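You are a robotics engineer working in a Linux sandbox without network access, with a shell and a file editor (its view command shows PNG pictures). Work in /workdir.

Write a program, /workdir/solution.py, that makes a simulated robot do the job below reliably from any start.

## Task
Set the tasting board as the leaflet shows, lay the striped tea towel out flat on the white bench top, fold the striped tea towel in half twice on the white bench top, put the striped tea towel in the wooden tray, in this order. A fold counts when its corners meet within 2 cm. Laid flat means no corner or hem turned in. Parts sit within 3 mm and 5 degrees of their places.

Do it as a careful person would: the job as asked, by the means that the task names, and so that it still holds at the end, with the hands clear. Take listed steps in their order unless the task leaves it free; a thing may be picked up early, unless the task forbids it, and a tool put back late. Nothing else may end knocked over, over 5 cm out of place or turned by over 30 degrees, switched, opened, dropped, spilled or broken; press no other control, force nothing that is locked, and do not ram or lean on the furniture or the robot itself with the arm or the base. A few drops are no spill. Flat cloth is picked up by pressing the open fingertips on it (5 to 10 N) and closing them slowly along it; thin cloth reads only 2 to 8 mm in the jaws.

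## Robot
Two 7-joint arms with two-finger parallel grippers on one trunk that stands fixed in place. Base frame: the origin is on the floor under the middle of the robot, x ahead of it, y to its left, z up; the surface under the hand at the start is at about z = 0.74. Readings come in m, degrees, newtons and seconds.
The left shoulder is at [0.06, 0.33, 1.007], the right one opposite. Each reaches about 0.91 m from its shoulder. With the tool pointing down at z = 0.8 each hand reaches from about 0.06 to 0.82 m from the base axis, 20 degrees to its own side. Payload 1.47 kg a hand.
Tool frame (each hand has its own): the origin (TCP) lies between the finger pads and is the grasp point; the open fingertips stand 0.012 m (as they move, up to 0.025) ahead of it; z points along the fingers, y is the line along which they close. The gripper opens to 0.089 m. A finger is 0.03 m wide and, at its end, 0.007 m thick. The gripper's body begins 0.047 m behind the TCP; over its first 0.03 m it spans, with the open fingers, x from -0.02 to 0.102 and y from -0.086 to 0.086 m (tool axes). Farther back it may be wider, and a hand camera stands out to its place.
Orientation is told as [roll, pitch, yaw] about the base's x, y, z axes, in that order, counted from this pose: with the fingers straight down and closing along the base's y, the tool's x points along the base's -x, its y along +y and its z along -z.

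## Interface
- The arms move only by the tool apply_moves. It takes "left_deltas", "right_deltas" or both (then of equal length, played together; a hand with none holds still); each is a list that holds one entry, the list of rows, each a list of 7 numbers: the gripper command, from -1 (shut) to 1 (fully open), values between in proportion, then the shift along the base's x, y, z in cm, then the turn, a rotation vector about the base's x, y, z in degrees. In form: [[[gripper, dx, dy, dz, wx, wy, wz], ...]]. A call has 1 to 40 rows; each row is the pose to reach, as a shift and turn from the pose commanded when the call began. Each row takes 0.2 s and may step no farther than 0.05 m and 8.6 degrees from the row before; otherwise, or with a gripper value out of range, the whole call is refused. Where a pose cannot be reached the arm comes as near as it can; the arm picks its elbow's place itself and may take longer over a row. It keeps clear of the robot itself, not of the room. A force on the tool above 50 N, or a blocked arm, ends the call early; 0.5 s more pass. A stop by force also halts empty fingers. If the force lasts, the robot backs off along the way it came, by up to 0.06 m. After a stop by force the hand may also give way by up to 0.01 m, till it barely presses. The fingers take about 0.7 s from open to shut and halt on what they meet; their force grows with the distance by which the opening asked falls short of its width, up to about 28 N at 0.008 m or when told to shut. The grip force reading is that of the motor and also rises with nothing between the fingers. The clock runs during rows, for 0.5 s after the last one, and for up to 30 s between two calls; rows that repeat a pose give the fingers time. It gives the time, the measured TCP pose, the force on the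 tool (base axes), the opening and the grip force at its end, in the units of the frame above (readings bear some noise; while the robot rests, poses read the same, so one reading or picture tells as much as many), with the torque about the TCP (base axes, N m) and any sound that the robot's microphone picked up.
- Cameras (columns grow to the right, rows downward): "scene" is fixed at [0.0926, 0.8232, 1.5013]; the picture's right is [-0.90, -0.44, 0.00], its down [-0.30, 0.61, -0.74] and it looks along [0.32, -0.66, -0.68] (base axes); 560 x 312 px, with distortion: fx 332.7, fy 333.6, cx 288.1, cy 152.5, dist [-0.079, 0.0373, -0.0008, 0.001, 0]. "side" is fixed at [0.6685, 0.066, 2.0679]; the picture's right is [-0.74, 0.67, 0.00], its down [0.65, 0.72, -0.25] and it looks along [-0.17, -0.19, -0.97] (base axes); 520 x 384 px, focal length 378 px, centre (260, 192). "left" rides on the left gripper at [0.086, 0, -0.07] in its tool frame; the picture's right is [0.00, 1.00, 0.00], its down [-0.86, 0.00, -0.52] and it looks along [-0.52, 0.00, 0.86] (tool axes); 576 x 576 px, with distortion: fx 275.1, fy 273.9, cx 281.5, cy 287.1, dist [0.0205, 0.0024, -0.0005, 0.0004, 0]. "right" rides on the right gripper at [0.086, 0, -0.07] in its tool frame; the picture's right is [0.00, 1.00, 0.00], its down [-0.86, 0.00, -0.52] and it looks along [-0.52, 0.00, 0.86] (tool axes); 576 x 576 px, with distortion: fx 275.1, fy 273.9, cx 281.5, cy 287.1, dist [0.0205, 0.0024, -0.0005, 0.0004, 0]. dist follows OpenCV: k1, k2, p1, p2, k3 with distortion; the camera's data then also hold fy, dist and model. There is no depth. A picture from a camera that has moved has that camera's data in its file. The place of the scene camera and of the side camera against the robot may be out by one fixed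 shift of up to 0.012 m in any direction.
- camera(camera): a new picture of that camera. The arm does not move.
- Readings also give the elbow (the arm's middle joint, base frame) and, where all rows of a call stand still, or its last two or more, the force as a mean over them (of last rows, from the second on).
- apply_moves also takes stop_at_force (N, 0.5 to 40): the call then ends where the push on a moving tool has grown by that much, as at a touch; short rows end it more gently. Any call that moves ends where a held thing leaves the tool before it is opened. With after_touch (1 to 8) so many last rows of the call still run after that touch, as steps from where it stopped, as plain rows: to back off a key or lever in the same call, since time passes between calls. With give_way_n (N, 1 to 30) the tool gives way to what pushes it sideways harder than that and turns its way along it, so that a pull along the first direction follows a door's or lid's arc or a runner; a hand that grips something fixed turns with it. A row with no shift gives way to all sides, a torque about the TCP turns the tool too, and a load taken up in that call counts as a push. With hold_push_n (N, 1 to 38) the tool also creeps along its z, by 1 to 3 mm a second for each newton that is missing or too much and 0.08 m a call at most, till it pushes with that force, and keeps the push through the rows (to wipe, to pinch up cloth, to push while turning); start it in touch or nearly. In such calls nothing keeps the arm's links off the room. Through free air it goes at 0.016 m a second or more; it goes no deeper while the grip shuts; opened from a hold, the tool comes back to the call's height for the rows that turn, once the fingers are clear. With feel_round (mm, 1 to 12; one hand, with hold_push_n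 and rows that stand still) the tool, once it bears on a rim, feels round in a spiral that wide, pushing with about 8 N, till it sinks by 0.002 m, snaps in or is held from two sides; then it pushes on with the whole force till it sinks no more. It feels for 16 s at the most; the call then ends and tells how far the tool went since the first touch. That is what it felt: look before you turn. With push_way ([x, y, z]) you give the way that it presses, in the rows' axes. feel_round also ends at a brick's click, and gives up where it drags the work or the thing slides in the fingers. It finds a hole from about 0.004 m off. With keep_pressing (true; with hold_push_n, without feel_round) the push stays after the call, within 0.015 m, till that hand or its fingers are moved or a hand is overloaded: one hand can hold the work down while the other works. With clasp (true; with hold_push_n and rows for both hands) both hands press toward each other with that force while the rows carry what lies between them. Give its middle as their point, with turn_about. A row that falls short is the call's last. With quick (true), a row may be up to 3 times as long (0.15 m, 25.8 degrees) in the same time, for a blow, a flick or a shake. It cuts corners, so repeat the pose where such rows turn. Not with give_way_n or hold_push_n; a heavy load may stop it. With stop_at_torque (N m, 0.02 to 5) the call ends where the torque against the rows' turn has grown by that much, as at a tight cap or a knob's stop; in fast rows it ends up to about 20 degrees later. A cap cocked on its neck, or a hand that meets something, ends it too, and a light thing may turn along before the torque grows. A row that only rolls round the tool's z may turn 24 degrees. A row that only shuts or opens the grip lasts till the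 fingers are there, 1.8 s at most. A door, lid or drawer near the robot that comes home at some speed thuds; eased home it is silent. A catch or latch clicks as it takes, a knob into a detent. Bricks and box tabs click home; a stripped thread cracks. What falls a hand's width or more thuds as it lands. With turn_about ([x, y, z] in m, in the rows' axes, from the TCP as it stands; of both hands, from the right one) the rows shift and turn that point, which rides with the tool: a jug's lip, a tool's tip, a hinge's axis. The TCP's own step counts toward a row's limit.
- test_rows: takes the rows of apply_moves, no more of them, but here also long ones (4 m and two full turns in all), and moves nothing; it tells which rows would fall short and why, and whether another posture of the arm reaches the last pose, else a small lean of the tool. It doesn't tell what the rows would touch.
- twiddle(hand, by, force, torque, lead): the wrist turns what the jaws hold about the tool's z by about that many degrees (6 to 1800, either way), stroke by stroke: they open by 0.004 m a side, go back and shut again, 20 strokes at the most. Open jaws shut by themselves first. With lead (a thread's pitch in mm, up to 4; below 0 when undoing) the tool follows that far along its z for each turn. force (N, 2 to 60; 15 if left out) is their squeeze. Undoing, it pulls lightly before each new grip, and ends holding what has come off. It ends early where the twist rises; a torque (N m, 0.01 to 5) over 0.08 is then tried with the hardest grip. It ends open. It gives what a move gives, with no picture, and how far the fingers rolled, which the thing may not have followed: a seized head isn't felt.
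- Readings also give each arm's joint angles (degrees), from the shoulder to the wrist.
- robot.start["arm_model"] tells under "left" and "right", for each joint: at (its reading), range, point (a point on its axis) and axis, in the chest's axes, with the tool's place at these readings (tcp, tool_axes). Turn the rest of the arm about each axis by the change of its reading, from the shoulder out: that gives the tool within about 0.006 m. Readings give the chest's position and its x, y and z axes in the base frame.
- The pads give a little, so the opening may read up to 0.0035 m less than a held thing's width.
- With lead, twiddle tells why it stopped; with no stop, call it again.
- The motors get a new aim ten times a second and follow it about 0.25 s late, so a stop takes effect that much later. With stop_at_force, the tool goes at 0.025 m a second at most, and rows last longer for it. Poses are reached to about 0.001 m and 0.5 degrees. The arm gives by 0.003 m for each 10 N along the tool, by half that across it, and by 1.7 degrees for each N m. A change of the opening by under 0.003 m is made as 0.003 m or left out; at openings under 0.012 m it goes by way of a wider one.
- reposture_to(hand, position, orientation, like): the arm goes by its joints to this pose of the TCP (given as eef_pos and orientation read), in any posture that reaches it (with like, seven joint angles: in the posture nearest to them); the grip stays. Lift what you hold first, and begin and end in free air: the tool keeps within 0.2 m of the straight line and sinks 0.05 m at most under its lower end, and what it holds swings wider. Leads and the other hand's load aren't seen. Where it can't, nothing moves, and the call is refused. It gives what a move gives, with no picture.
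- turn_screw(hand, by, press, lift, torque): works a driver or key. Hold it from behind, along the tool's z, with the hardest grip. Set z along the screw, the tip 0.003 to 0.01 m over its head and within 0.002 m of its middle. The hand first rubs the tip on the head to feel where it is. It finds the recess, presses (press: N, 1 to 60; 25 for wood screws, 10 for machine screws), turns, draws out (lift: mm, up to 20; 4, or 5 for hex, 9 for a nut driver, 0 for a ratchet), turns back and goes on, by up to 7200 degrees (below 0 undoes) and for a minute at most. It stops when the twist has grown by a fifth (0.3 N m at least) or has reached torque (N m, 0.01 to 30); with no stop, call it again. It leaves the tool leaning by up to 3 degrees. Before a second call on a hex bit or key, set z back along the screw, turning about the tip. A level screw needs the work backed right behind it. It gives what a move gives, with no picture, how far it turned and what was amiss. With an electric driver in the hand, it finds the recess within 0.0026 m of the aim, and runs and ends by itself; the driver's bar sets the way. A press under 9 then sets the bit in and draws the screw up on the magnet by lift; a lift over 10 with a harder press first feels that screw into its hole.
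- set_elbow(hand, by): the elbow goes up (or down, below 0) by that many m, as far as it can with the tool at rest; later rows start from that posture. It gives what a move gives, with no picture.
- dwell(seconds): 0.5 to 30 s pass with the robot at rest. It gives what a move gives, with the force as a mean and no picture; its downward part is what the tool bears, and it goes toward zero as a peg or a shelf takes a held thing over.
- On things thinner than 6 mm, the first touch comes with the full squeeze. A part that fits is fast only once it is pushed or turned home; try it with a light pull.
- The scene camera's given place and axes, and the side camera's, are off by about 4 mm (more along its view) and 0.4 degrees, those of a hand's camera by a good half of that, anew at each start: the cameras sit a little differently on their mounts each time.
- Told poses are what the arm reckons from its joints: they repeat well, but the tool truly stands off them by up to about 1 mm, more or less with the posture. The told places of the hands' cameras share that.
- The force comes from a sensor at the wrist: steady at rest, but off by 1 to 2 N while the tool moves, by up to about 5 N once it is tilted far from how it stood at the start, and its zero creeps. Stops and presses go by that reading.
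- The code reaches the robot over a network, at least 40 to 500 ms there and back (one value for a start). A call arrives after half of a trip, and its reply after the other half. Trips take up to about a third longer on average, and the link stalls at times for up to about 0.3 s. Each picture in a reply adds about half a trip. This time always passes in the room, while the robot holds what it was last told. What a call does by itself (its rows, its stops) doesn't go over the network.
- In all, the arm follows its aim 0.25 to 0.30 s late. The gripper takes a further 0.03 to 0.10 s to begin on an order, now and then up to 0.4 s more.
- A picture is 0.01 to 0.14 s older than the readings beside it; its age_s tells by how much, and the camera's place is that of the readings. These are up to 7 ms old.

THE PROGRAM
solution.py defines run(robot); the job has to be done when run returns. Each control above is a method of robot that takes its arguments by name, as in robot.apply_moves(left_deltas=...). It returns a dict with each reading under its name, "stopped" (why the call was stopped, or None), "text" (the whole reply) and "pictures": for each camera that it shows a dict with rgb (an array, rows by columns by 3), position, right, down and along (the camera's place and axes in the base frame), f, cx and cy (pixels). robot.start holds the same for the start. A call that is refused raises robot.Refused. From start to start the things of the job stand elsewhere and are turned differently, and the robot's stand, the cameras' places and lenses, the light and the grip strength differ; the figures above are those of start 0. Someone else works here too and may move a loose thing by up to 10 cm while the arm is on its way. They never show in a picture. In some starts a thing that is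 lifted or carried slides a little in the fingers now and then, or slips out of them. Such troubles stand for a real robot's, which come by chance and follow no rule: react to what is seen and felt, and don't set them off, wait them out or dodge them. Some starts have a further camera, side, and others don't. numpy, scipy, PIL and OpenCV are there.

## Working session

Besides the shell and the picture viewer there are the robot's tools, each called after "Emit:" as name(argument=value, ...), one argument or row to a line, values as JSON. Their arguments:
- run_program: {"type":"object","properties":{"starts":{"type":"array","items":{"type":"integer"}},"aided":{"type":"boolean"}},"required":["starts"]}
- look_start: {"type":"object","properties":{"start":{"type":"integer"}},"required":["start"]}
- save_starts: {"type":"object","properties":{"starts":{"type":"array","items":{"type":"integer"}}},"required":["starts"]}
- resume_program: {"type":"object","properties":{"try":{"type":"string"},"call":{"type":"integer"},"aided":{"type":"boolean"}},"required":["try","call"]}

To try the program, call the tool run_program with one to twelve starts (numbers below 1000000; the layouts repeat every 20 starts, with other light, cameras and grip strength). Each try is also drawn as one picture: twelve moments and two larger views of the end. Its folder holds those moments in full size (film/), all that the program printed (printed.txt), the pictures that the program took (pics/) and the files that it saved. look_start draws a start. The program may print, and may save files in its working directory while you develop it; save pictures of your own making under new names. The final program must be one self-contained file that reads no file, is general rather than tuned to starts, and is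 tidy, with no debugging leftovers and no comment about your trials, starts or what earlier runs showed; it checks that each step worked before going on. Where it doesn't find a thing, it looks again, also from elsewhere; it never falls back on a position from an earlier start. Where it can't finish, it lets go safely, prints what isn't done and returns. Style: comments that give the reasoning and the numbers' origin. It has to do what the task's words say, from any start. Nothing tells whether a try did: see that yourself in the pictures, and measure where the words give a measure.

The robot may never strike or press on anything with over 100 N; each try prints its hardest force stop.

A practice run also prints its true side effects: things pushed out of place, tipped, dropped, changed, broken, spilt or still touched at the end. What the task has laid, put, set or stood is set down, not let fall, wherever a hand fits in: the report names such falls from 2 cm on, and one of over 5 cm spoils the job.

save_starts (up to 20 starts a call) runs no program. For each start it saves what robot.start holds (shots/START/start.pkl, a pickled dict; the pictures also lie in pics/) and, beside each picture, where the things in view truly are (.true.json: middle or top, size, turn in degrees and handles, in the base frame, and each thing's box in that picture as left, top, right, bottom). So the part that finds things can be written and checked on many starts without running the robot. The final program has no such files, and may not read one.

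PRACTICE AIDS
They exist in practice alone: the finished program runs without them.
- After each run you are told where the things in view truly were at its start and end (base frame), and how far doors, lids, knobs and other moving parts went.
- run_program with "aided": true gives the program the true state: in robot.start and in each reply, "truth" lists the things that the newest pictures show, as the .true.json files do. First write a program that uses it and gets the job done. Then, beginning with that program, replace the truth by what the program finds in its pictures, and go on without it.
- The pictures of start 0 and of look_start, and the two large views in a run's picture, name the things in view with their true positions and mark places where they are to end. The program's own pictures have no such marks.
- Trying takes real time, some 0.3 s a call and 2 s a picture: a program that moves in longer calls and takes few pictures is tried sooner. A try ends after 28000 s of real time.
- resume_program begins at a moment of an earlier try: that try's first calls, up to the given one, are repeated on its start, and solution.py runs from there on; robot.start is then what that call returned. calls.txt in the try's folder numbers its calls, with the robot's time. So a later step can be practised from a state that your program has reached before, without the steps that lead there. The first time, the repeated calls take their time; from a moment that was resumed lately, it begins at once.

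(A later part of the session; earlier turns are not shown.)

```bash
cd /workdir; cat src/60_cloth.py; cat dev/r22.py; cat dev/f2.py; cat dev/dbg.py
```

```text
# ---------------------------------------------------------------------------- holding cloth

TOUCH_Z = 0.7665      # the TCP's height with nearly shut fingertips on a layer of cloth
HANG_Z = 1.18         # the towel's length hangs free from here
HOLDING = 0.0013      # empty jaws read less, a doubled layer 0.002 or more
PINCH_GAP = 0.048     # a narrower strip is too stiff to buckle up between the fingers
OTHER = {"left": "right", "right": "left"}
PARKED = {"left": Pose((0.33, 0.55), 1.02, 200), "right": Pose((0.36, -0.6), 1.02, 160)}
PARKED_JOINTS = [-40, -15, 0, 125, 0, 72, 0]   # the elbow straight above the line of the arm


class Line:
    """Two hands on a line, with their fingers closing across it.

    The heading points from the right hand to the left; flips: each hand's yaw against it.
    """

    def __init__(self, middle, heading, span, flips):
        self.middle, self.heading, self.span, self.flips = np.array(middle), heading, span, flips

    @classmethod
    def through(cls, poses, flips):
        left, right = poses["left"].xy, poses["right"].xy
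        return cls((left + right) / 2, wrap(heading(left - right) - 90.0) + 90.0, dist(left, right), flips)

    def but(self, **changes):
        return Line(**{**vars(self), **changes})

    def holding(self, z, lean=(0.0, 0.0)):
        """Shut hands with this lean, and as little more as reach and the room between them call for."""
        way = direction(self.heading)
        for splay in range(0, 31, 5):
            poses = {}
            for hand, side in zip(HANDS, (1, -1)):
                xy = self.middle + side * self.span / 2 * way
                apart = splay * unit(0.7 * unit(xy - SHOULDER[hand]) - side * way)
                yaw = within_turn(hand, xy, self.heading + self.flips[hand])
                poses[hand] = in_reach(hand, Pose(xy, z, yaw, lean + apart, 0.0))
            if room_between(*poses.values()) > 0.012:
                break
        return poses


def within_turn(hand, xy, yaw):
    """The nearest yaw that keeps the last joint (175 degrees each way) off its stops."""
    return np.clip(yaw, mid_yaw(hand, xy) - 162, mid_yaw(hand, xy) + 162)


class Pin:
    """The inner fingertip holds cloth down at a spot, this much higher than the outer one."""

    def __init__(self, spot, inward, yaw, higher, pitch=(0.0, 0.0)):
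        self.spot, self.inward, self.yaw, self.higher = spot, inward, yaw, higher
        self.pitch = np.array(pitch)

    def pose(self, gap):
        roll, tip = np.arcsin(self.higher / (max(gap, 0.01) + 0.007)), fingertip(gap)
        xy = self.spot - (tip * np.sin(roll) + gap / 2 * np.cos(roll)) * self.inward
        z = BENCH_Z + self.higher + tip * np.cos(roll) - gap / 2 * np.sin(roll)
        return Pose(xy - tip * np.radians(self.pitch), z + 0.0002 * np.linalg.norm(self.pitch), self.yaw,
                    np.degrees(roll) * self.inward + self.pitch, gap)


def moved(pose, start, end):
    """The pose, changed as from start to end."""
    return Pose(*(p + b - a for p, a, b in zip(pose._fields(), start._fields(), end._fields()))).but(gap=end.gap)


class ClothHands:
    """Pinching, lifting and laying cloth."""

    def __init__(self, bench):
        self.bench, self.arms = bench, bench.arms

    @property
    def holders(self):
        return [h for h in HANDS if self.arms.pose[h].gap == 0.0 and self.arms.gap(h) >= HOLDING]

    def pinch_choices(self, hand, spot, yaws, gap=PINCH_GAP):
        """The poses that can pinch a spot, each with its cost; the best yaws come first.

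        The hand may pitch, but not roll: that would lift one finger off the cloth.
        """
        choices = []
        for rank, yaw in enumerate(yaws):
            for pitch in (0, 7, -7, 14, -14, 21, -21, 28, -28):
                pose = Pose(spot, TOUCH_Z + 0.0002 * abs(pitch), wind(hand, spot, yaw), pitch * direction(yaw), gap)
                if (pose.yaw == within_turn(hand, spot, pose.yaw) and spot[0] > self.bench.edge + 0.012
                        and NEAREST < stretch(hand, pose) < FARTHEST + 0.012
                        and self.bench.clearance(hand_points(pose)) > 0.003):
                    choices.append((abs(pitch) + 4 * rank, pose))
        return sorted(choices, key=lambda c: c[0])

    def plan(self, choices):
        """The cheapest poses that leave room between the hands; None if there are none."""
        both = [choices.get(h, [(0.0, self.arms.pose[h])])[:30] for h in HANDS]
        for _, left, right in sorted(((a + b, l, r) for a, l in both[0] for b, r in both[1]),
                                     key=lambda plan: plan[0]):
            if room_between(left, right) > 0.015:
                return {h: p for h, p in zip(HANDS, (left, right)) if h in choices}
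        return None

    def approach(self, poses):
        """Each hand turns to its yaw while it is still well apart from the other one."""
        goals = {**self.arms.pose, **poses}
        for hand in sorted(poses, reverse=True):
            away = 0.06 * unit(goals[hand].xy - goals[OTHER[hand]].xy)
            self.bench.travel({hand: poses[hand].but(xy=poses[hand].xy + away, z=0.9)})
        above = {h: p.but(z=p.z + 0.012) for h, p in poses.items()}
        if not (self.arms.move({h: [p.but(z=0.85), p] for h, p in above.items()}, step=0.025, rest=1)
                or self.arms.move(above, step=0.01, rest=2)):
            raise Failed("a hand did not get to the cloth")

    def work_fingers(self, hands, gaps, push):
        """Takes the jaws through these gaps while the fingertips press on the cloth."""
        # The fingers are only told a row at a time if the rows differ in place, too.
        self.arms.play({h: [self.arms.pose[h].but(gap=gap, xy=self.arms.pose[h].xy + (0.0002 * (k % 2), 0))
                            for k, gap in enumerate([gaps[0]] * 3 + [*gaps] + [gaps[-1]] * 2, 1)]
                        for h in hands}, hold_push_n=push)

    def pinch(self, poses):
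        """Presses the open fingertips on the cloth and shuts them slowly along it."""
        self.approach(poses)
        for _ in range(3):
            self.work_fingers(poses, np.linspace(max(p.gap for p in poses.values()), 0.0, 7), push=7)
            log('pinched',*[self.arms.gap(h) for h in poses])
            poses = {h: p.but(gap=p.gap + 0.008) for h, p in poses.items() if h not in self.holders}
            if not poses:
                return
            self.arms.move({h: p.but(z=p.z + 0.012, gap=0.0) for h, p in poses.items()})
            self.arms.grip({h: p.gap for h, p in poses.items()})
        raise Failed("the cloth could not be pinched")

    def pinch_two_layers(self, poses):
        """A hard press makes the lower layer buckle along with the upper one.

        Its pleat has to draw back a little inside the upper one as the jaws shut, so the press
        is eased for that.
        """
        self.work_fingers(poses, np.linspace(poses["left"].gap, 0.022, 5), push=15)
        log('s1',*[self.arms.reply[h+'_ft_torque'] for h in poses]); self.rel('s1'); big(self.arms,'31')
        self.work_fingers(poses, np.linspace(0.022, 0.0, 5), push=2)
        self.arms.grip(dict.fromkeys(poses, 0.0))
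        log('pinched',*[self.arms.gap(h) for h in poses]); self.rel('shut'); big(self.arms,'32')

    def wipe(self, hand, pin, gap):
        """One fingertip holds the cloth down, while the other sweeps out just over it."""
        gaps = np.linspace(0.014, gap, 17)
        first = pin.pose(gaps[0])
        self.approach({hand: first.but(z=first.z - 0.004)})
        self.arms.play({hand: [self.arms.pose[hand]] * 10}, hold_push_n=8)
        path = [moved(self.arms.pose[hand], first, pin.pose(gap)) for gap in gaps]
        # The arm follows a row later than the fingers do.
        self.arms.play({hand: [p.but(gap=gap, xy=p.xy + (0.0002 * (k % 2), 0))
                               for k, (p, gap) in enumerate(zip(path + path[-1:], [gaps[0], *gaps]))]}, hold_push_n=8)
        self.arms.move(self.raised([hand], 0.05), step=0.02)

    def follow(self, stations, step=0.03, rest=0, **options):
        """Takes the holding hands through these poses, and checks that they still have the cloth."""
        def far_off():
            return not options and any(dist(self.arms.pose[h].pos, p.pos) > 0.05 for h, p in stations[-1].items())

        self.arms.move({h: [s[h] for s in stations] for h in stations[0]}, step, 7.0, rest, **options)
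        if far_off() and not self.arms.reply["stopped"]:   # a long way is broken off where the arm lags
            self.arms.move(stations[-1], step, 7.0, rest)
        if any(self.arms.gap(h) < HOLDING for h in stations[0]):
            log('SLIPPED',*[self.arms.gap(h) for h in stations[0]])
            raise Failed("the cloth slipped from the fingers")
        if far_off():
            raise Failed("an arm was held up")

    def clear(self, poses):
        """These poses, each raised till the hand could open there without touching anything."""
        poses = dict(poses)
        for hand in poses:
            while self.bench.clearance(hand_points(poses[hand].but(gap=0.045))) < 0.006:
                poses[hand] = poses[hand].but(z=poses[hand].z + 0.005)
        return poses

    def raised(self, hands, by):
        return {h: in_reach(h, self.arms.pose[h].but(z=self.arms.pose[h].z + by)) for h in hands}

    def release(self, hands, gap=0.045):
        self.arms.grip({h: gap for h in hands})
        self.arms.move(self.raised(hands, 0.04), step=0.02)

    def sliding_pose(self, hand, spots, shift):
        """Fingertips on the first of these spots from which they can go on freely; or None."""
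        for xy in spots:
            ends = [in_reach(hand, Pose(at, TOUCH_Z, mid_yaw(hand, xy), gap=0.03)) for at in (xy, xy + shift)]
            pose = max(ends, key=lambda p: np.linalg.norm(p.lean))
            lowest = hand_points(pose)[:, 2].min()
            pose = pose.but(xy=xy - 0.02 * pose.axes[:2, 2], z=pose.z + BENCH_Z - lowest - 0.004)
            if all(self.bench.clearance(hand_points(pose) + (*(t * shift), 0.0)) > 0.008 for t in (0, 0.5, 1)):
                return pose
        return None

    def slide(self, poses, shifts):
        """Presses the fingertips on flat cloth and draws it along the bench."""
        self.approach(poses)
        self.arms.play({h: [self.arms.pose[h].but(xy=self.arms.pose[h].xy + t * shifts[h])
                            for t in (0, 0, 0, *np.linspace(0, 1, 10), 1)] for h in poses}, hold_push_n=4)
        self.arms.move(self.raised(poses, 0.04), step=0.02)

    def swing(self, hand, start, turn, goal):
        """Presses on the middle of a pile and slides it, turning, to a place. It goes as a whole."""
        self.approach({hand: start})
        self.arms.play({hand: [self.arms.pose[hand]] * 10}, hold_push_n=4)
        pose, rows = self.arms.pose[hand], int(max(abs(turn) / 7.5, dist(start.xy, goal) / 0.01)) + 3
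        self.arms.play({hand: [pose.but(xy=pose.xy + t * (goal - start.xy), yaw=pose.yaw + t * turn)
                               for t in (0, *np.linspace(0, 1, rows), 1)]}, hold_push_n=4)
        self.arms.move(self.raised([hand], 0.04), step=0.02)

    def park(self, hand):
        """Takes an empty hand out of the other one's way and view."""
        pose = self.arms.pose[hand]
        if dist(pose.xy, PARKED[hand].xy) > 0.01:
            away = 0.07 * unit(pose.xy - self.arms.pose[OTHER[hand]].xy)
            self.bench.travel({hand: pose.but(xy=pose.xy + away, z=max(pose.z, 0.95))})
            self.bench.travel({hand: PARKED[hand]})
        if self.arms.elbow_is_out(hand):
            self.arms.repose(hand, PARKED_JOINTS)
def cop(A,h,zero):
    F=A.force(h)-zero[h][0]; T=np.array(A.reply[h+'_ft_torque'])-zero[h][1]+np.cross([0,0,fingertip(A.gap(h))],F)
    c=np.array([-T[1],T[0]])/max(F[2],1); y=left_of(direction(A.pose[h].yaw))
    return F[2],c@y,c@direction(A.pose[h].yaw),y
def two(H,poses):
    A=H.arms; zero={h:(A.force(h),np.array(A.reply[h+'_ft_torque'])) for h in poses}
    def say(n): log('LOOK',n,*[f"{h[0]} g{A.gap(h)} F{cop(A,h,zero)[0]:.1f} cop {1e3*cop(A,h,zero)[1]:.0f},{1e3*cop(A,h,zero)[2]:.0f} lean {np.round(A.measured(h).lean@cop(A,h,zero)[3],2)} z{A.measured(h).z}" for h in poses])
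    log('zero',*[z[1] for z in zero.values()])
    A.play({h:[A.pose[h]]*6 for h in poses},hold_push_n=PAR['push']); say('press')
    for _ in range(PAR['level']):
        rows={}
        for h in poses:
            F,c,_,y=cop(A,h,zero)
            # swinging the fingertips toward the loaded finger lifts that finger
            rows[h]=[A.pose[h].but(lean=A.pose[h].lean+PAR['k']*F*c*y)]*4
        A.play(rows,hold_push_n=PAR['push']); say('level')
    g=poses['left'].gap
    for i,(end,push) in enumerate(PAR['stages']):
        H.work_fingers(poses,np.linspace(g,end,int(round((g-end)/0.007))+1),push); g=end
        say(f's{i}'); H.rel(f's{i}'); big(A,f'3{i}')
        if PAR['rpics']: big(A,f'3{i}','right')
    A.grip(dict.fromkeys(poses,0.0)); log('pinched',*[A.gap(h) for h in poses])
ClothHands.pinch_two_layers=two
def run(robot):
    S=Spy(robot); A=Arms(S); B=Bench(A); load_bench(B,BENCH_DATA); save_bench(B); A.mount['right']=np.array(MOUNT)
    PAR.update(push=15,level=0,k=2.5,stages=((0.022,15),(0.0,2)),rpics=1); PAR.update(EXP)
    try:
        W=TowelSpreader(B); log('TOWEL call',S.n,EXP)
        F=TowelFolder(W); H=W.hands
        v=W.look(); report(W,v,'f1'); way=F.fold_second(v); v=W.look(); report(W,v,'f2')
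    except Exception as e:
        import traceback; log(traceback.format_exc())
def lowshot(B,xy,yaw,name,z=0.8,lean=30):
    A=B.arms; p=in_reach('right',Pose(xy,z,wind('right',xy,yaw),lean*direction(yaw)))
    while B.clearance(hand_points(p))<0.005: p=p.but(z=p.z+0.005)
    B.travel({'right':p},rest=2); q=A.picture('right'); cv2.imwrite(f'z{name}.jpg',cv2.resize(q['rgb'][120:400,130:440,::-1][::-1,::-1],None,fx=1.3,fy=1.3,interpolation=cv2.INTER_CUBIC))
def folds(W,F,B,v):
        F.fold_first(F.square_up(F.calibrate(v.centre)))
        v=W.look(); report(W,v,'f1')
        way=F.fold_second(v)
        v=W.look(); report(W,v,'f2')
        B.find_tray(B.look_at('right',B.tray.xy,1.08,180)); log('tray',B.tray.xy,B.tray.yaw,B.tray.size)
        way=F.face_tray(v.rectangle(),way)
        v=W.look(); report(W,v,'sw'); c=max(v.rectangle().corners,key=lambda c:c[1]-c[0]); lowshot(B,c+0.01*direction(135),315,'c1')
        F.carry(v.rectangle(),way)
        v=W.see('right',B.tray.xy,1.05); dlook(W,v); report(W,v,'tray')
def run(robot):
    S=Spy(robot); A=Arms(S); B=Bench(A)
    PAR.update(tmax=700,taut=1.2)
    try:
        B.survey(); BoardSetter(B).run(); save_bench(B)
        W=TowelSpreader(B); log('TOWEL call',S.n,'origin',W.origin)
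        F=TowelFolder(W)
        v=W.spread_out(); log('FLAT',A.reply['clock'],'call',S.n)
        folds(W,F,B,v)
    except Exception as e:
        import traceback; log(traceback.format_exc())

# ---------------- development only ----------------
import time as _time, pickle as _pickle
_T0=_time.time(); _LOG=[]; _N=[0]
def log(*a):
    with open('log.txt','a') as f: f.write(' '.join(np.array2string(x,precision=4,suppress_small=True) if isinstance(x,np.ndarray) else (f'{x:.4g}' if isinstance(x,float) else str(x)) for x in a)+'\n')
def truth(r,name): return [t for t in (r.get('truth') or []) if t['name']==name]
class Spy:
    def __init__(s,robot):
        s.r=robot; s.start=robot.start; s.Refused=robot.Refused; s.n=0; s.truth=robot.start.get('truth')
        if 'left_eef_pos' not in s.start: s.start={**s.start,**s.dwell(seconds=0.5)}
    def __getattr__(s,name):
        f=getattr(s.r,name)
        def g(**kw):
            r=f(**kw); s.n+=1
            if r.get('truth'): s.truth=r['truth']
            if name=='camera':
                c=kw['camera']; p=r['pictures'][c]
                _pickle.dump({'pic':{k:v for k,v in p.items() if k!='rgb'},'truth':r.get('truth'),'r':{k:v for k,v in r.items() if k not in('pictures','truth','text')}},open(f'c{s.n:03d}_{c}.pkl','wb'))
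                log(f'  #{s.n} camera {c}')
            elif name=='test_rows':
                if 'fall short' in r['text']: log(f'  #{s.n} test',r['text'][:260])
            else:
                hs=[h for h in HANDS if h+'_deltas' in kw] or ([kw['hand']] if 'hand' in kw else [])
                extra=[l for l in r['text'].split('\n') if not l.startswith(('clock','left_','right_','chest','left joints','right joints'))]
                o={k:v for k,v in kw.items() if 'deltas' not in k}
                t=truth(r,'striped tea towel')
                log(f"  #{s.n} {r['clock']:.1f}s/{_time.time()-_T0:.0f} {name[:5]}",o or '',*[f"{h[0]} n{len(kw.get(h+'_deltas',[[]])[0])} {r[h+'_eef_pos']} {r[h+'_orientation']} F{r.get(h+'_mean force') or r[h+'_force']} g{r[h+'_finger_gap']}/{r[h+'_gripper_force']} J{[int(j) for j in r[h+'_joint angles']]}" for h in hs],*[e[:230] for e in extra], ('\n        T '+str(t[0]['own_corners'])+' '+str(t[0]['lies_open'])+' '+str(t[0]['top_z'])) if t and globals().get('LOGT') else '')
            return r
        return g
TN={'brewing cup':'brewing cup','lid':'china lid','bowl':'tasting bowl'}
def near(A,kind,xy):
    T=[t for t in A.robot.truth or [] if t['name']==TN[kind.name]]
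    if T:
        t=min(T,key=lambda t:dist(t['centre'][:2],xy)); log('      true',np.array(t['centre'][:2])-xy,'foot',t['foot_top_z'][0],'tilt',t['tilt'])
def tlog(S):
    for t in S.truth or []:
        if t['name'] in('tasting board','brewing cup','china lid','tasting bowl'): log('   true',t['name'],t['centre'],t.get('yaw'),t.get('tilt'),t.get('foot_top_z'))
```

```bash
cd /workdir; cat src/80_fold.py
```

```text
# ---------------------------------------------------------------------------- folding the towel

ONCE_FOLDED, TWICE_FOLDED = np.array([0.197, 0.293]), np.array([0.143, 0.197])   # as their blue measures
# A fold is drawn along the bench as it is lowered, so that its free ends trail. These are the
# hands' distances from the end and their heights; the ends at first only brush the ground.
FIRST_TRACK = ((0.24, 0.2), (0.18, 0.155), (0.048, 0.035), (0.013, 0.006), (0.0, 0.006))
SECOND_TRACK = ((0.26, 0.14), (0.245, 0.124), (0.17, 0.114), (0.14, 0.098), (0.048, 0.03), (0.013, 0.006), (0.0, 0.006))
# Where a pile bends up into the jaws, its bottom layer has the longest way and ends up short.
# Fingers that point back by this many degrees take nearly half of that bend out.
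ROLL = 40.0
HAND_ROOM = 0.066   # what a hand with that roll needs between the crease and the tray's wall
# The fingertip's way past that wall, its height and the roll; it stays up till the free edge is in.
TRAY_TRACK = ((0.14, 0.05, ROLL), (0.164, 0.012, 25.0))


def crease_side(shape, way):
    """The way out over that long side of the twice folded towel which lies about this way."""
    return shape.axes[0] * np.sign(shape.axes[0] @ way)


def raking(xy, up, yaw, gap=0.0, roll=ROLL):
    """The right hand, rolled to its own right, with its lower fingertip at xy and this far above the bench."""
    back, sin, cos = direction(yaw - 90.0), np.sin(np.radians(roll)), np.cos(np.radians(roll))
    # The finger is 7 mm thick, and it is its outer edge that is lowest.
    return in_reach("right", Pose(xy + (gap / 2 * cos - fingertip(gap) * sin) * back,
                                  BENCH_Z + up + (gap / 2 + 0.007) * sin + fingertip(gap) * cos, yaw, roll * back, gap))


class TowelFolder:
    """Each fold is made by pinching both ends of the crease and lifting: the halves fall together."""

    def __init__(self, spreader):
        self.spreader, self.bench = spreader, spreader.bench
        self.arms, self.hands = spreader.arms, spreader.hands

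    def calibrate(self, middle):
        """Sees the flat towel from three sides; that tells how the right camera sits."""
        self.arms.mount["right"] = np.zeros(6)
        views = [self.spreader.see("right", middle, z, yaw) for yaw, z in ((180, 1.08), (270, 1.13), (90, 1.13))]
        if not all(v.found and v.is_spread for v in views):
            raise Failed("the towel no longer lies flat")
        self.arms.mount["right"], corners = fit_mount([(v.plan.pic, v.quadrangle()) for v in views], BENCH_Z + 0.002)
        log('mount',self.arms.mount['right']); dcorners(self,corners)
        return corners

    def square_up(self, corners):
        """Hanging by one diagonal leaves the weave askew; a pull on the other one rights it."""
        for _ in range(3):
            short, long = sorted((corners[0::2], corners[1::2]), key=lambda ends: dist(*ends))
            lack = dist(*long) - dist(*short)
            log('LOOK lack',lack,tsum(self.spreader))
            if lack < 0.007:
                break
            ends = dict(zip(HANDS, sorted(short, key=lambda c: -c[1])))
            out = {h: unit(ends[h] - ends[OTHER[h]]) for h in HANDS}
            shifts = {h: lack / 2 * out[h] for h in HANDS}
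            insets = np.arange(0.045, 0.15, 0.015)
            poses = {h: self.hands.sliding_pose(h, ends[h] - np.outer(insets, out[h]), shifts[h]) for h in HANDS}
            if not all(poses.values()) or room_between(*poses.values()) < 0.015:
                break
            self.hands.slide(poses, shifts)
            corners = self.spreader.look().quadrangle()
        return corners

    def plan_line(self, line, gap):
        way = direction(line.heading)
        spots = dict(zip(HANDS, (line.middle + line.span / 2 * way, line.middle - line.span / 2 * way)))
        poses = self.hands.plan({h: self.hands.pinch_choices(h, xy, [line.heading + line.flips[h]], gap)
                                 for h, xy in spots.items()})
        if not poses:
            raise Failed("the towel's middle is out of reach")
        return poses

    def free_track(self, line, way, track, size, lean=(0.0, 0.0)):
        """The poses that lay a fold of this size behind the line, clear of what stands about."""
        options = []
        for shift in 0.012 * np.array([(x, y) for x in (-1, 0, 1) for y in range(-3, 2)]):
            end = line.middle + shift
            stations = [line.but(middle=end - back * way).holding(TOUCH_Z + up, lean) for back, up in track]
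            cloth = Block(end - size[0] / 2 * way, BENCH_Z, size, heading(way)).corners
            points = [hand_points(p) for s in stations for p in s.values()]
            points += [(*xy, BENCH_Z) for xy in np.linspace(cloth, np.roll(cloth, 1, 0), 20).reshape(-1, 2)]
            room = min(self.bench.clearance(np.vstack(points)), cloth[:, 0].min() - self.bench.edge, 0.01)
            options.append((room - 0.1 * np.linalg.norm(shift), stations))
        log('track',max(o[0] for o in options),np.argmax([o[0] for o in options]))
        return max(options, key=lambda o: o[0])[1]

    def lay_crease(self, stations, way, by):
        """Takes the held crease through these poses, and lets it go so that it falls this way."""
        self.hands.follow(stations[:1], step=0.025)
        self.arms.settle(stations[0])
        rel=frame(self,None,-way,left_of(way)); rel('hanging'); log(*[self.arms.gap(h) for h in stations[0]])
        self.hands.follow(stations[1:], step=0.017, rest=1)
        self.arms.grip({h: 0.02 for h in stations[0]})
        ahead = {h: p.but(xy=p.xy + by * way, gap=0.02) for h, p in stations[-1].items()}
        self.arms.move({h: [in_reach(h, p.but(z=p.z + up)) for up in (0.02, 0.07)] for h, p in ahead.items()}, step=0.015)
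        rel('off')

    def fold_first(self, corners):
        """Lays the short hems together, and leaves the towel turned so that both hands can fold it again."""
        near_right, far_right, far_left, near_left = corners
        left, right = (near_left + far_left) / 2, (near_right + far_right) / 2
        line = Line((left + right) / 2, heading(left - right), dist(left, right) - 2 * FROM_ACROSS, dict.fromkeys(HANDS, 0.0))
        self.hands.pinch(self.plan_line(line, 0.05))
        self.hands.follow([line.holding(0.82), line.holding(0.985)], step=0.025, rest=1)
        way, origin = direction(240.0), self.spreader.origin
        end = origin + (max(0.19, 0.485 - origin[0]), max(0.19, -0.25 - origin[1])) + 0.085 * way
        self.lay_crease(self.free_track(line.but(middle=end, heading=150.0), way, FIRST_TRACK, ONCE_FOLDED), way, 0.025)

    def fold_second(self, view):
        """Lays the long edges together. Gives the way in which the new crease lies."""
        plan = Plan(view.plan.pic, BENCH_Z + 0.006, view.centre, 0.25)
        shape = TowelView(plan).rectangle()
        out = shape.axes[0] * np.sign(shape.axes[0, 1])
        across, half = left_of(out), shape.size[0] / 2
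        rel=frame(self,shape.xy+half*out,-across,out); rel('before')
        # A stripe's edge runs along the very middle, and there alone both layers crease as one.
        spine, hem = (stripe_edge(plan, shape.xy + along * out, across) for along in (0.019 - half, half - 0.021))
        line = Line((spine + hem) / 2, heading(hem - spine), dist(spine, hem), {"left": 180.0, "right": 0.0})
        poses = {h: p.but(z=p.z + 0.002) for h, p in self.plan_line(line, 0.052).items()}
        self.hands.approach({h: p.but(z=p.z + 0.035) for h, p in poses.items()})
        poses = {h: p.but(xy=stripe_edge(Plan(self.arms.picture(h), plan.z, p.xy, 0.03), p.xy, across))
                 for h, p in poses.items()}
        log('own',*[round(-1e3*(p.xy-shape.xy)@across,1) for p in poses.values()]); self.hands.rel=rel
        self.arms.move({h: p.but(z=p.z + 0.002) for h, p in poses.items()}, step=0.012, rest=2)
        self.hands.pinch_two_layers(poses)
        self.hands.follow([line.holding(0.82), line.holding(0.935)], step=0.025, rest=1); rel('up'); wide(self.arms,'33')
        way, origin = direction(150.0), self.spreader.origin
        end = origin + (max(0.127, 0.44 - origin[0]), 0.226)
        self.lay_crease(self.free_track(line.but(middle=end, heading=60.0), way, SECOND_TRACK, TWICE_FOLDED, -ROLL * way), way, 0.03)
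        return way

    def face_tray(self, shape, way):
        """Slides the folded towel, whose crease lies this way, till that faces the tray. Gives the new way."""
        tray = self.bench.tray
        inward = -tray.axes[0] * np.sign(tray.axes[0, 1])
        turn = wrap(heading(inward) - heading(crease_side(shape, way)))
        goal = tray.xy - (tray.size[0] / 2 + HAND_ROOM + TWICE_FOLDED[0] / 2) * inward
        if abs(turn) > 8 or dist(goal, shape.xy) > 0.012:
            yaw = wind("right", shape.xy, heading(-inward) + 90.0) - turn
            self.hands.swing("right", Pose(shape.xy, TOUCH_Z - 0.004, yaw, gap=0.065), turn, goal)
        return inward

    def take_crease(self, shape, way):
        """Gets the lower finger under the crease, which stands up a little, and lifts it into the jaws."""
        out, arms = crease_side(shape, way), self.arms
        # A white stripe may hide the crease's edge, so its place is measured from the free edge.
        edge = shape.xy + (TWICE_FOLDED[0] - shape.size[0] / 2) * out - 0.01 * left_of(out)
        yaw = wind("right", edge, heading(out) - 90.0)
        start = raking(edge + 0.011 * out, 0.001, yaw, 0.035)
        self.bench.travel({"right": start.but(z=0.9)})
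        arms.move({"right": start.but(z=start.z + 0.006)}, step=0.03)
        arms.settle({"right": start})
        arms.move({"right": raking(edge - 0.016 * out, 0.001, yaw, 0.035)}, step=0.006, rest=1); self.rel('under'); wide(arms,'41','right')
        path = [raking(edge - (0.016 + 0.004 * t) * out, 0.001 + 0.012 * t, yaw, 0.035 - 0.031 * t)
                for t in np.linspace(0, 1, 6)]
        # The arm follows a row later than the fingers do.
        arms.play({"right": [p.but(gap=q.gap) for p, q in zip(path[1:] + path[-1:], path)]})
        arms.grip({"right": 0.0}); log('held',arms.gap('right')); self.rel('shut'); wide(arms,'42','right')
        return edge - 0.02 * out, yaw

    def carry(self, shape, way):
        """Draws the folded towel over the tray's wall by its crease. Hung from one hand, it would sag open."""
        self.rel=frame(self,None,-way,left_of(way)); self.rel('before')
        spot, yaw = self.take_crease(shape, way)
        tray, aside = self.bench.tray, -0.01 * left_of(way)
        wall, along = tray.xy - tray.size[0] / 2 * way + aside, wind("right", tray.xy, heading(way) - 90.0)
        self.hands.follow([{"right": raking(spot, 0.026, yaw)}, {"right": raking(spot + 0.01 * way, 0.056, along)},
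                           {"right": raking(wall + 0.02 * way, 0.056, along)}], step=0.015); self.rel('over'); wide(self.arms,'43','right')
        self.hands.follow([{"right": raking(wall + past * way, up, along, roll=roll)} for past, up, roll in TRAY_TRACK],
                          step=0.015, rest=2); log(self.arms.gap('right'))
        self.arms.grip({"right": 0.02})
        pose = self.arms.pose["right"]
        self.arms.move({"right": [in_reach("right", pose.but(xy=pose.xy + 0.03 * way, z=pose.z + up))
                                  for up in (0.025, 0.07)]}, step=0.015); self.rel('off')
```

```bash
cd /workdir; cat src/70_towel.py
```

```text
# ---------------------------------------------------------------------------- laying the towel out

# A pinch raises a pleat. At a corner it is made this far in from the edge that it runs along
# and from the other one, so that both fingertips bear fully on the cloth.
FROM_ALONG, FROM_ACROSS = 0.028, 0.019

# The hand's yaw against the hands' line at which the cloth is not twisted, when they hold a
# diagonal and when they hold a short hem; at_corner: it has pinched a corner that lay open.
Grip = namedtuple("Grip", "flip hem_flip at_corner")


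# What a flat towel may seem to lack at its four corners, along a side, in length and in width.
# A corner that is turned in by one centimetre shows 9 mm or more.
FLAT_WITHIN = np.array([0.0075] * 4 + [0.008, 0.011, 0.012])


class TowelSpreader:
    def __init__(self, bench):
        self.bench, self.arms, self.hands = bench, bench.arms, ClothHands(bench)
        # The towel has room only with its length along x, in the lane between tray and board.
        # Places on the bench count from the lane's near right corner.
        self.origin = np.array([bench.edge + 0.018, bench.tray.corners[:, 1].max()])
        width = bench.board.corners[:, 1].min() - self.origin[1]
        self.middle = min(width / 2, 0.185)
        self.lane = self.origin + (TOWEL_LENGTH / 2, self.middle)
        self.grips = {}      # of the hands that hold, in the order of taking hold
        self.tried = []      # the places at which the towel has been picked up
        self.diagonals = 0   # how often it has been laid down by one

    def see(self, hand, middle, z=1.14, yaw=180):
        if self.arms.elbow_is_out(hand):
            self.hands.park(hand)
        pic = self.bench.look_at(hand, middle - 0.03 * direction(yaw), z, yaw)
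        return TowelView(Plan(pic, BENCH_Z + 0.002, middle, 0.4))

    def look(self):
        """The whole towel from above, wherever it is."""
        self.bench.rise(HANDS)
        self.hands.park("left")
        middle, z, view = self.lane, 1.14, None
        for aside in ((-0.1, 0.25), (0.0, -0.3), (-0.15, 0.0), (0.0, 0.0)):
            seen = self.see("right", middle, z)
            view = seen if seen.found else view
            if seen.found and seen.whole:
                break
            middle, z = seen.centre if seen.found else self.lane + aside, 1.17
        if view is None:
            raise Failed("the towel was not found")
        dlook(self,view)
        return view

    def spread_out(self):
        """Lays the towel flat, and gives the view that shows it so."""
        flawed, by_hem = 0, False
        for _ in range(16):
            if self.arms.reply['clock']>PAR['tmax']: break
            try:
                view = self.look()
                if view.is_spread:
                    view = self.wipe_corners(view)
                if view.is_spread:
                    log('faults',np.round(1e3*view.drawn_in()))
                    # Pinches leave creases, so a trace of a curl has to be borne in the end.
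                    if (view.drawn_in() < FLAT_WITHIN * (1 + 0.15 * max(flawed - 1, 0))).all():
                        return view
                    flawed += 1
                # A hem that did not spread the towel was a fold. What stays tucked under comes
                # to the top when the towel is turned over.
                hems = self.short_hems(view) if view.is_spread or not by_hem else []
                lay = self.lay_away if view.is_spread and by_hem and flawed % 2 == 0 else self.lay_out
                by_hem = any(self.lay_from(*hem, lay) for hem in hems)
                if not by_hem:
                    self.unfurl(view)
            except Failed as e:
                log('EXC',e)
                by_hem = False
            self.put_down()
        raise Failed("the towel does not lie flat")

    def wipe_corners(self, view):
        """Wipes out the corners that are turned in. Gives the view after that."""
        corners, wiped = view.quadrangle(), False
        for k, lack in enumerate(view.drawn_in()[:4]):
            inward = unit(unit(corners[k - 1] - corners[k]) + unit(corners[k - 3] - corners[k]))
            # A flap's tip lies as far inside its fold as the corner's place is outside.
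            spot, gap = corners[k] + (2 * lack + 0.032) * inward, min(2 * lack + 0.045, 0.086)
            for hand in sorted(HANDS, key=lambda h: dist(SHOULDER[h], spot)) if FLAT_WITHIN[k] < lack < 0.045 else []:
                yaws = sorted((heading(inward) + 90, heading(inward) - 90), key=lambda y: abs(wrap(y - mid_yaw(hand, spot))))
                pins = [Pin(spot, inward, p.yaw, -0.002, p.lean)
                        for _, p in self.hands.pinch_choices(hand, spot - gap / 2 * inward, yaws, gap)]
                pins = [pin for pin in pins if self.bench.clearance(hand_points(pin.pose(gap))) > 0.004]
                if pins:
                    log('WIPE',k,hand[0],lack)
                    self.hands.park(OTHER[hand])
                    self.hands.wipe(hand, pins[0], gap)
                    wiped = True
                    break
        return self.look() if wiped else view

    def short_hems(self, view):
        """The hems that can be taken: left corner, right corner and the way the towel runs from them."""
        hems = []
        if view.is_spread:
            shape = view.rectangle()
            side = shape.axes[1] * np.sign(shape.axes[1, 0])
            corners = sorted(sorted(shape.corners, key=lambda c: c[0])[:2], key=lambda c: -c[1])
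            for k, hem in enumerate((-left_of(side), left_of(side))):
                # A corner that is turned in is taken where the cloth now ends.
                tip = view.outline[np.argmin((view.outline - corners[k]) @ (side + hem))]
                corners[k] = corners[k] if dist(tip, corners[k]) < 0.006 else tip
            hems.append((*corners, side))
        tips = [t for t in view.tips() if t.is_open]
        return hems + [(a.xy, b.xy, unit(a.side + b.side)) for a in tips for b in tips
                       if a.xy[1] > b.xy[1] and a.ends_hem_at(b.xy, 0.27) and b.ends_hem_at(a.xy, 0.27)]

    def lay_from(self, left, right, side, lay):
        """Takes a hem by its corners and lays the towel down so. False if they are out of reach."""
        way = left_of(side) * np.sign(left_of(side) @ (left - right))
        spots = {"left": left - FROM_ACROSS * way, "right": right + FROM_ACROSS * way}
        poses = self.hands.plan({h: self.hands.pinch_choices(h, xy + FROM_ALONG * side, [heading(way), heading(-way)])
                                 for h, xy in spots.items()})
        if poses:
            log('HEM',lay.__name__); dwhich(self,left,right)
            self.hands.pinch(poses)
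            flips = {h: 180.0 * (abs(wrap(p.yaw - heading(way))) > 90) for h, p in poses.items()}
            lay(self.lift(Line.through(poses, flips)))
        return bool(poses)

    def unfurl(self, view):
        """Goes hand over hand from corner to corner, and lays the towel down from a short hem.

        What hangs lowest from any spot is a corner, and from a corner it is the opposite one.
        Held by that diagonal and laid down, the towel shows its other two corners.
        """
        self.take_first(view)
        for count in range(4):
            if not self.trail(*self.grips):
                return
            line = self.draw_taut({h: g.flip for h, g in self.grips.items()})
            # Between the grips at two corners, a long edge measures 0.35 and the diagonal 0.43.
            if line.span > (0.335 if all(g.at_corner for g in self.grips.values()) else 0.385):
                break
            older, newer = self.grips
            worse = newer if count == 0 and self.grips[older].at_corner else older
            self.hands.follow([line.but(middle=self.lane, span=min(line.span, 0.2)).holding(HANG_Z + 0.03)], 0.04)
            self.let_go(worse)
        else:
            return
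        if self.lay_diagonal(line):
            line = self.draw_taut({h: g.hem_flip for h, g in self.grips.items()})
            if line.span < 0.29 and all(g.at_corner for g in self.grips.values()):
                self.lay_out(line)
            elif line.span < 0.29:
                self.lay_away(line)

    def let_go(self, hand):
        self.hands.release([hand])
        del self.grips[hand]

    def take(self, hand, tip, toward, depth=0.022):
        """Pinches a tip, with the pleat pointing toward where the other hand is to hold.

        Of the two triangles that hang from a diagonal, the one beside a pleat curls up. The
        left one is wanted, so at a corner the left hand pleats along the long edge and the
        right hand along the hem. False if the hand cannot get at the tip.
        """
        spot, turns = tip.xy + depth * tip.inward, (0, 20, -20, 40, -40)
        if tip.is_open:
            toward, across = (tip.side, tip.hem) if hand == "left" else (tip.hem, tip.side)
            spot, turns = tip.xy + FROM_ALONG * across + FROM_ACROSS * toward, (0, 10, -10)
        sense = 1 if hand == "right" else -1
        along = heading(sense * toward)
        hem = heading(sense * tip.hem) if tip.is_open else along
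        first = along if abs(wrap(along - hem - 45)) < 90 else along + 180
        yaws = [first + flip + turn for flip in (0, 180) for turn in turns]
        poses = self.hands.plan({hand: self.hands.pinch_choices(hand, spot, yaws)})
        if poses:
            log('take',hand[0],round(100*tip.match),'yaw',round(poses[hand].yaw)); dwhich(self,tip.xy)
            self.hands.pinch(poses)
            flip = 180.0 * (abs(wrap(poses[hand].yaw - along)) > 90)
            # With its camera toward the chest, the hand would have no room at the bench's edge.
            hem_flip = max(wrap(along + flip - hem - 45) + 45, -30.0)
            # What passed for a corner may be a fold's end; its pleat is then twice as thick.
            self.grips[hand] = Grip(flip, hem_flip, tip.is_open and self.arms.gap(hand) < 0.0042)
        return bool(poses)

    def take_first(self, view):
        """Takes the likeliest corner, with the left hand if it reaches: that one is to keep it."""
        self.grips = {}
        tips = sorted(view.tips(), key=lambda t: sum(dist(t.xy, xy) < 0.015 for xy in self.tried[-3:])
                      - t.match - t.is_open - 1.5 * dist(t.xy, view.centre))
        for tip in tips + [Tip(view.centre, direction(0), 0.0)]:
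            for hand in HANDS:
                if self.hands.pinch_choices(hand, tip.xy + 0.02 * tip.inward, range(0, 360, 30)):
                    self.hands.park(OTHER[hand])
                    self.tried.append(tip.xy)
                    # Of a heap, the fingers should get no more than the outermost fold.
                    if self.take(hand, tip, tip.inward, depth=0.012):
                        return
        if self.bench.tray.beside(view.centre) > 0.0:
            raise Failed("the hands cannot get at the towel")
        self.take_from_tray(view)

    def take_from_tray(self, view):
        """Pinches the towel as near its middle as the tray's walls let the hand come."""
        tray = self.bench.tray
        room = tray.size / 2 - 0.06
        spot = tray.xy + np.clip(tray.axes @ (view.centre - tray.xy), -room, room) @ tray.axes
        self.hands.park("left")
        self.hands.pinch({"right": Pose(spot, TOUCH_Z + 0.02, 180.0, gap=PINCH_GAP)})
        self.grips["right"] = Grip(0.0, 0.0, False)

    def trail(self, hand):
        """Hangs the towel from this hand and draws it out; True once the other hand has its end."""
        # The longest free stretch of the bench runs from behind the tray to before the board.
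        start, end = self.origin + {"left": [(0.28, 0.12), (0.03, 0.48)], "right": [(0.11, 0.29), (0.42, -0.04)]}[hand]
        pose, other = self.arms.pose[hand], OTHER[hand]
        stations = [{hand: in_reach(hand, pose.but(z=max(pose.z, 0.95)))}]
        for t, z in ((0.0, 1.27), (0.12, 1.21), (0.85, 0.9), (1.0, 0.83)):
            xy = start + t * (end - start)
            stations.append({hand: in_reach(hand, Pose(xy, z, within_turn(hand, xy, 125.0 + self.grips[hand].flip), gap=0.0))})
        self.hands.park(other)
        self.hands.follow(stations[:2], step=0.04, rest=4)
        self.hands.follow(stations[2:], step=0.04)
        view = self.see(other, start + 0.2 * (end - start))
        log('trail',hand[0]); dlook(self,view)
        tips = [t for t in view.tips() if dist(t.xy, end) > 0.14] if view.found else []
        tips.sort(key=lambda t: -dist(t.xy, end) - 0.05 * t.match - 0.07 * (t.match > 0.86))
        return any(self.take(other, tip, end - tip.xy) for tip in tips[:3])

    def lift(self, line):
        """Lifts the towel with both hands till it hangs free over the lane. Gives their line."""
        held = line.but(middle=self.origin + (0.1, self.middle), heading=90.0, span=max(line.span, 0.18))
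        halfway = line.but(middle=(line.middle + held.middle) / 2, heading=(line.heading + 90.0) / 2)
        self.hands.follow([self.hands.raised(HANDS, 0.04)], step=0.02)
        self.hands.follow([halfway.holding(1.03), held.holding(HANG_Z)], step=0.035, rest=2)
        return held

    def draw_taut(self, flips):
        """Lifts the towel and parts the hands till they feel it pull. Gives their line."""
        line = Line.through(self.arms.pose, flips)
        line = self.lift(line.but(span=0.88 * line.span))   # turning the hands takes up cloth
        self.hands.follow([line.but(span=0.49).holding(HANG_Z)], step=0.003, stop_at_force=PAR['taut'])
        log('span',Line.through(self.arms.pose,flips).span,*[h[0]+str(int(flips[h]))+'uc'[int(g.at_corner)] for h,g in self.grips.items()])
        return line.but(span=Line.through(self.arms.pose, flips).span - 0.003)

    def lay(self, line, y, track):
        """Lays the hanging towel down. track: the hands' x in the lane and height over the bench."""
        stations = [self.hands.clear(line.but(middle=self.origin + (x, y)).holding(TOUCH_Z + up)) for x, up in track]
        self.hands.follow(stations[:1], step=0.03, rest=4)
        self.hands.follow(stations[1:])

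    def lay_diagonal(self, line):
        """Lays down the two triangles, 0.235 deep, that hang from a diagonal.

        True once the right hand has the tip of the left one; else both hands have let go.
        """
        # The right hand stops above the tray, so that the left tip stays clear of the board.
        deeper = 0.0 if line.span > 0.385 else 0.05
        self.lay(line, 0.16, [(0.33 + deeper, 0.26 + deeper), (0.25 + deeper, 0.2 + deeper), (0.06, 0.035)])
        self.let_go("right")
        view = self.see("right", self.origin + (0.2, 0.17))
        dlook(self,view)
        self.diagonals += 1
        held = self.arms.pose["left"].xy
        tips = view.tips() if view.found else []
        for tip in tips:
            tip.is_open = tip.match > 0.6 and tip.ends_hem_at(held, 0.15 if tip.match > 0.8 else 0.185)
            if tip.is_open and self.take("right", tip, tip.hem):
                return True
        # A tip that has curled up is known by its place. Pinching it creases it for good, so the
        # other diagonal is tried first.
        tips = [t for t in tips if 0.15 < dist(t.xy, held) < 0.29 and -53 < heading(t.xy - held) < 0]
        tips.sort(key=lambda t: -t.xy @ direction(20) - 0.05 * t.match)
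        for tip in tips[:1] if self.diagonals > 1 else []:
            log('by place')
            if self.take("right", tip, unit(held - tip.xy)):
                return True
        self.arms.move(self.hands.clear({"left": in_reach("left", self.arms.pose["left"].but(z=TOUCH_Z + 0.01))}))
        self.let_go("left")
        return False

    def lay_away(self, line):
        """Draws the free hem up over the bench's edge, which smooths it; it stays within reach."""
        start = max(-0.045, 0.19 - self.origin[0])
        self.lay(line, self.middle - 0.015, [(start, 0.415), (start, 0.345), (0.108, 0.255), (0.338, 0.035), (0.378, 0.008)])
        self.hands.release(HANDS, 0.03)

    def lay_out(self, line):
        """Lays the towel down from a short hem, the free hem first and at the far end.

        Let go on the bench, the held hem would stay pleated. So it is let go beyond the
        bench's edge, where it falls straight, and the towel is then drawn back on.
        """
        self.lay(line, self.middle, [(0.43, 0.385), (0.32, 0.325), (0.03, 0.04), (-0.035, 0.02)])
        self.hands.release(HANDS)
        self.draw_on(self.look())

    def draw_on(self, view):
        """Draws the towel by its far hem till all of it lies on the bench."""
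        shape = view.rectangle()
        far = sorted(sorted(shape.corners, key=lambda c: -c[0])[:2], key=lambda c: -c[1])
        shift = np.array([self.origin[0] + TOWEL_LENGTH + 0.002 - np.mean(far, 0)[0], 0.0])
        insets = np.arange(0.045, 0.2, 0.015)
        poses = {h: self.hands.sliding_pose(h, corner + np.outer(insets, unit(shape.xy - corner)), shift)
                 for h, corner in zip(HANDS, far)}
        if not all(poses.values()) or room_between(*poses.values()) < 0.015:
            poses = {"right": self.hands.sliding_pose("right", np.mean(far, 0) - np.outer(insets - 0.02, (1, 0)), shift)}
        log('slide',shift[0],len(poses))
        if all(poses.values()):
            self.hands.slide(poses, dict.fromkeys(poses, shift))

    def put_down(self):
        """Lowers what the hands still hold over the lane and lets go."""
        holders = self.hands.holders
        if len(holders) == 2:
            self.arms.grip({holders.pop(): 0.045})
        for hand in holders:
            self.bench.rise([OTHER[hand]])
            self.hands.park(OTHER[hand])
            pose = self.arms.pose[hand]
            xy = np.clip(pose.xy, self.lane - (0.1, 0.05), self.lane + (0.1, 0.05))
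            self.arms.move({hand: [in_reach(hand, Pose(xy, z, within_turn(hand, xy, pose.yaw), gap=0.0))
                                   for z in (max(pose.z, 0.87), 0.79)]}, step=0.03)
            self.hands.release([hand])
```

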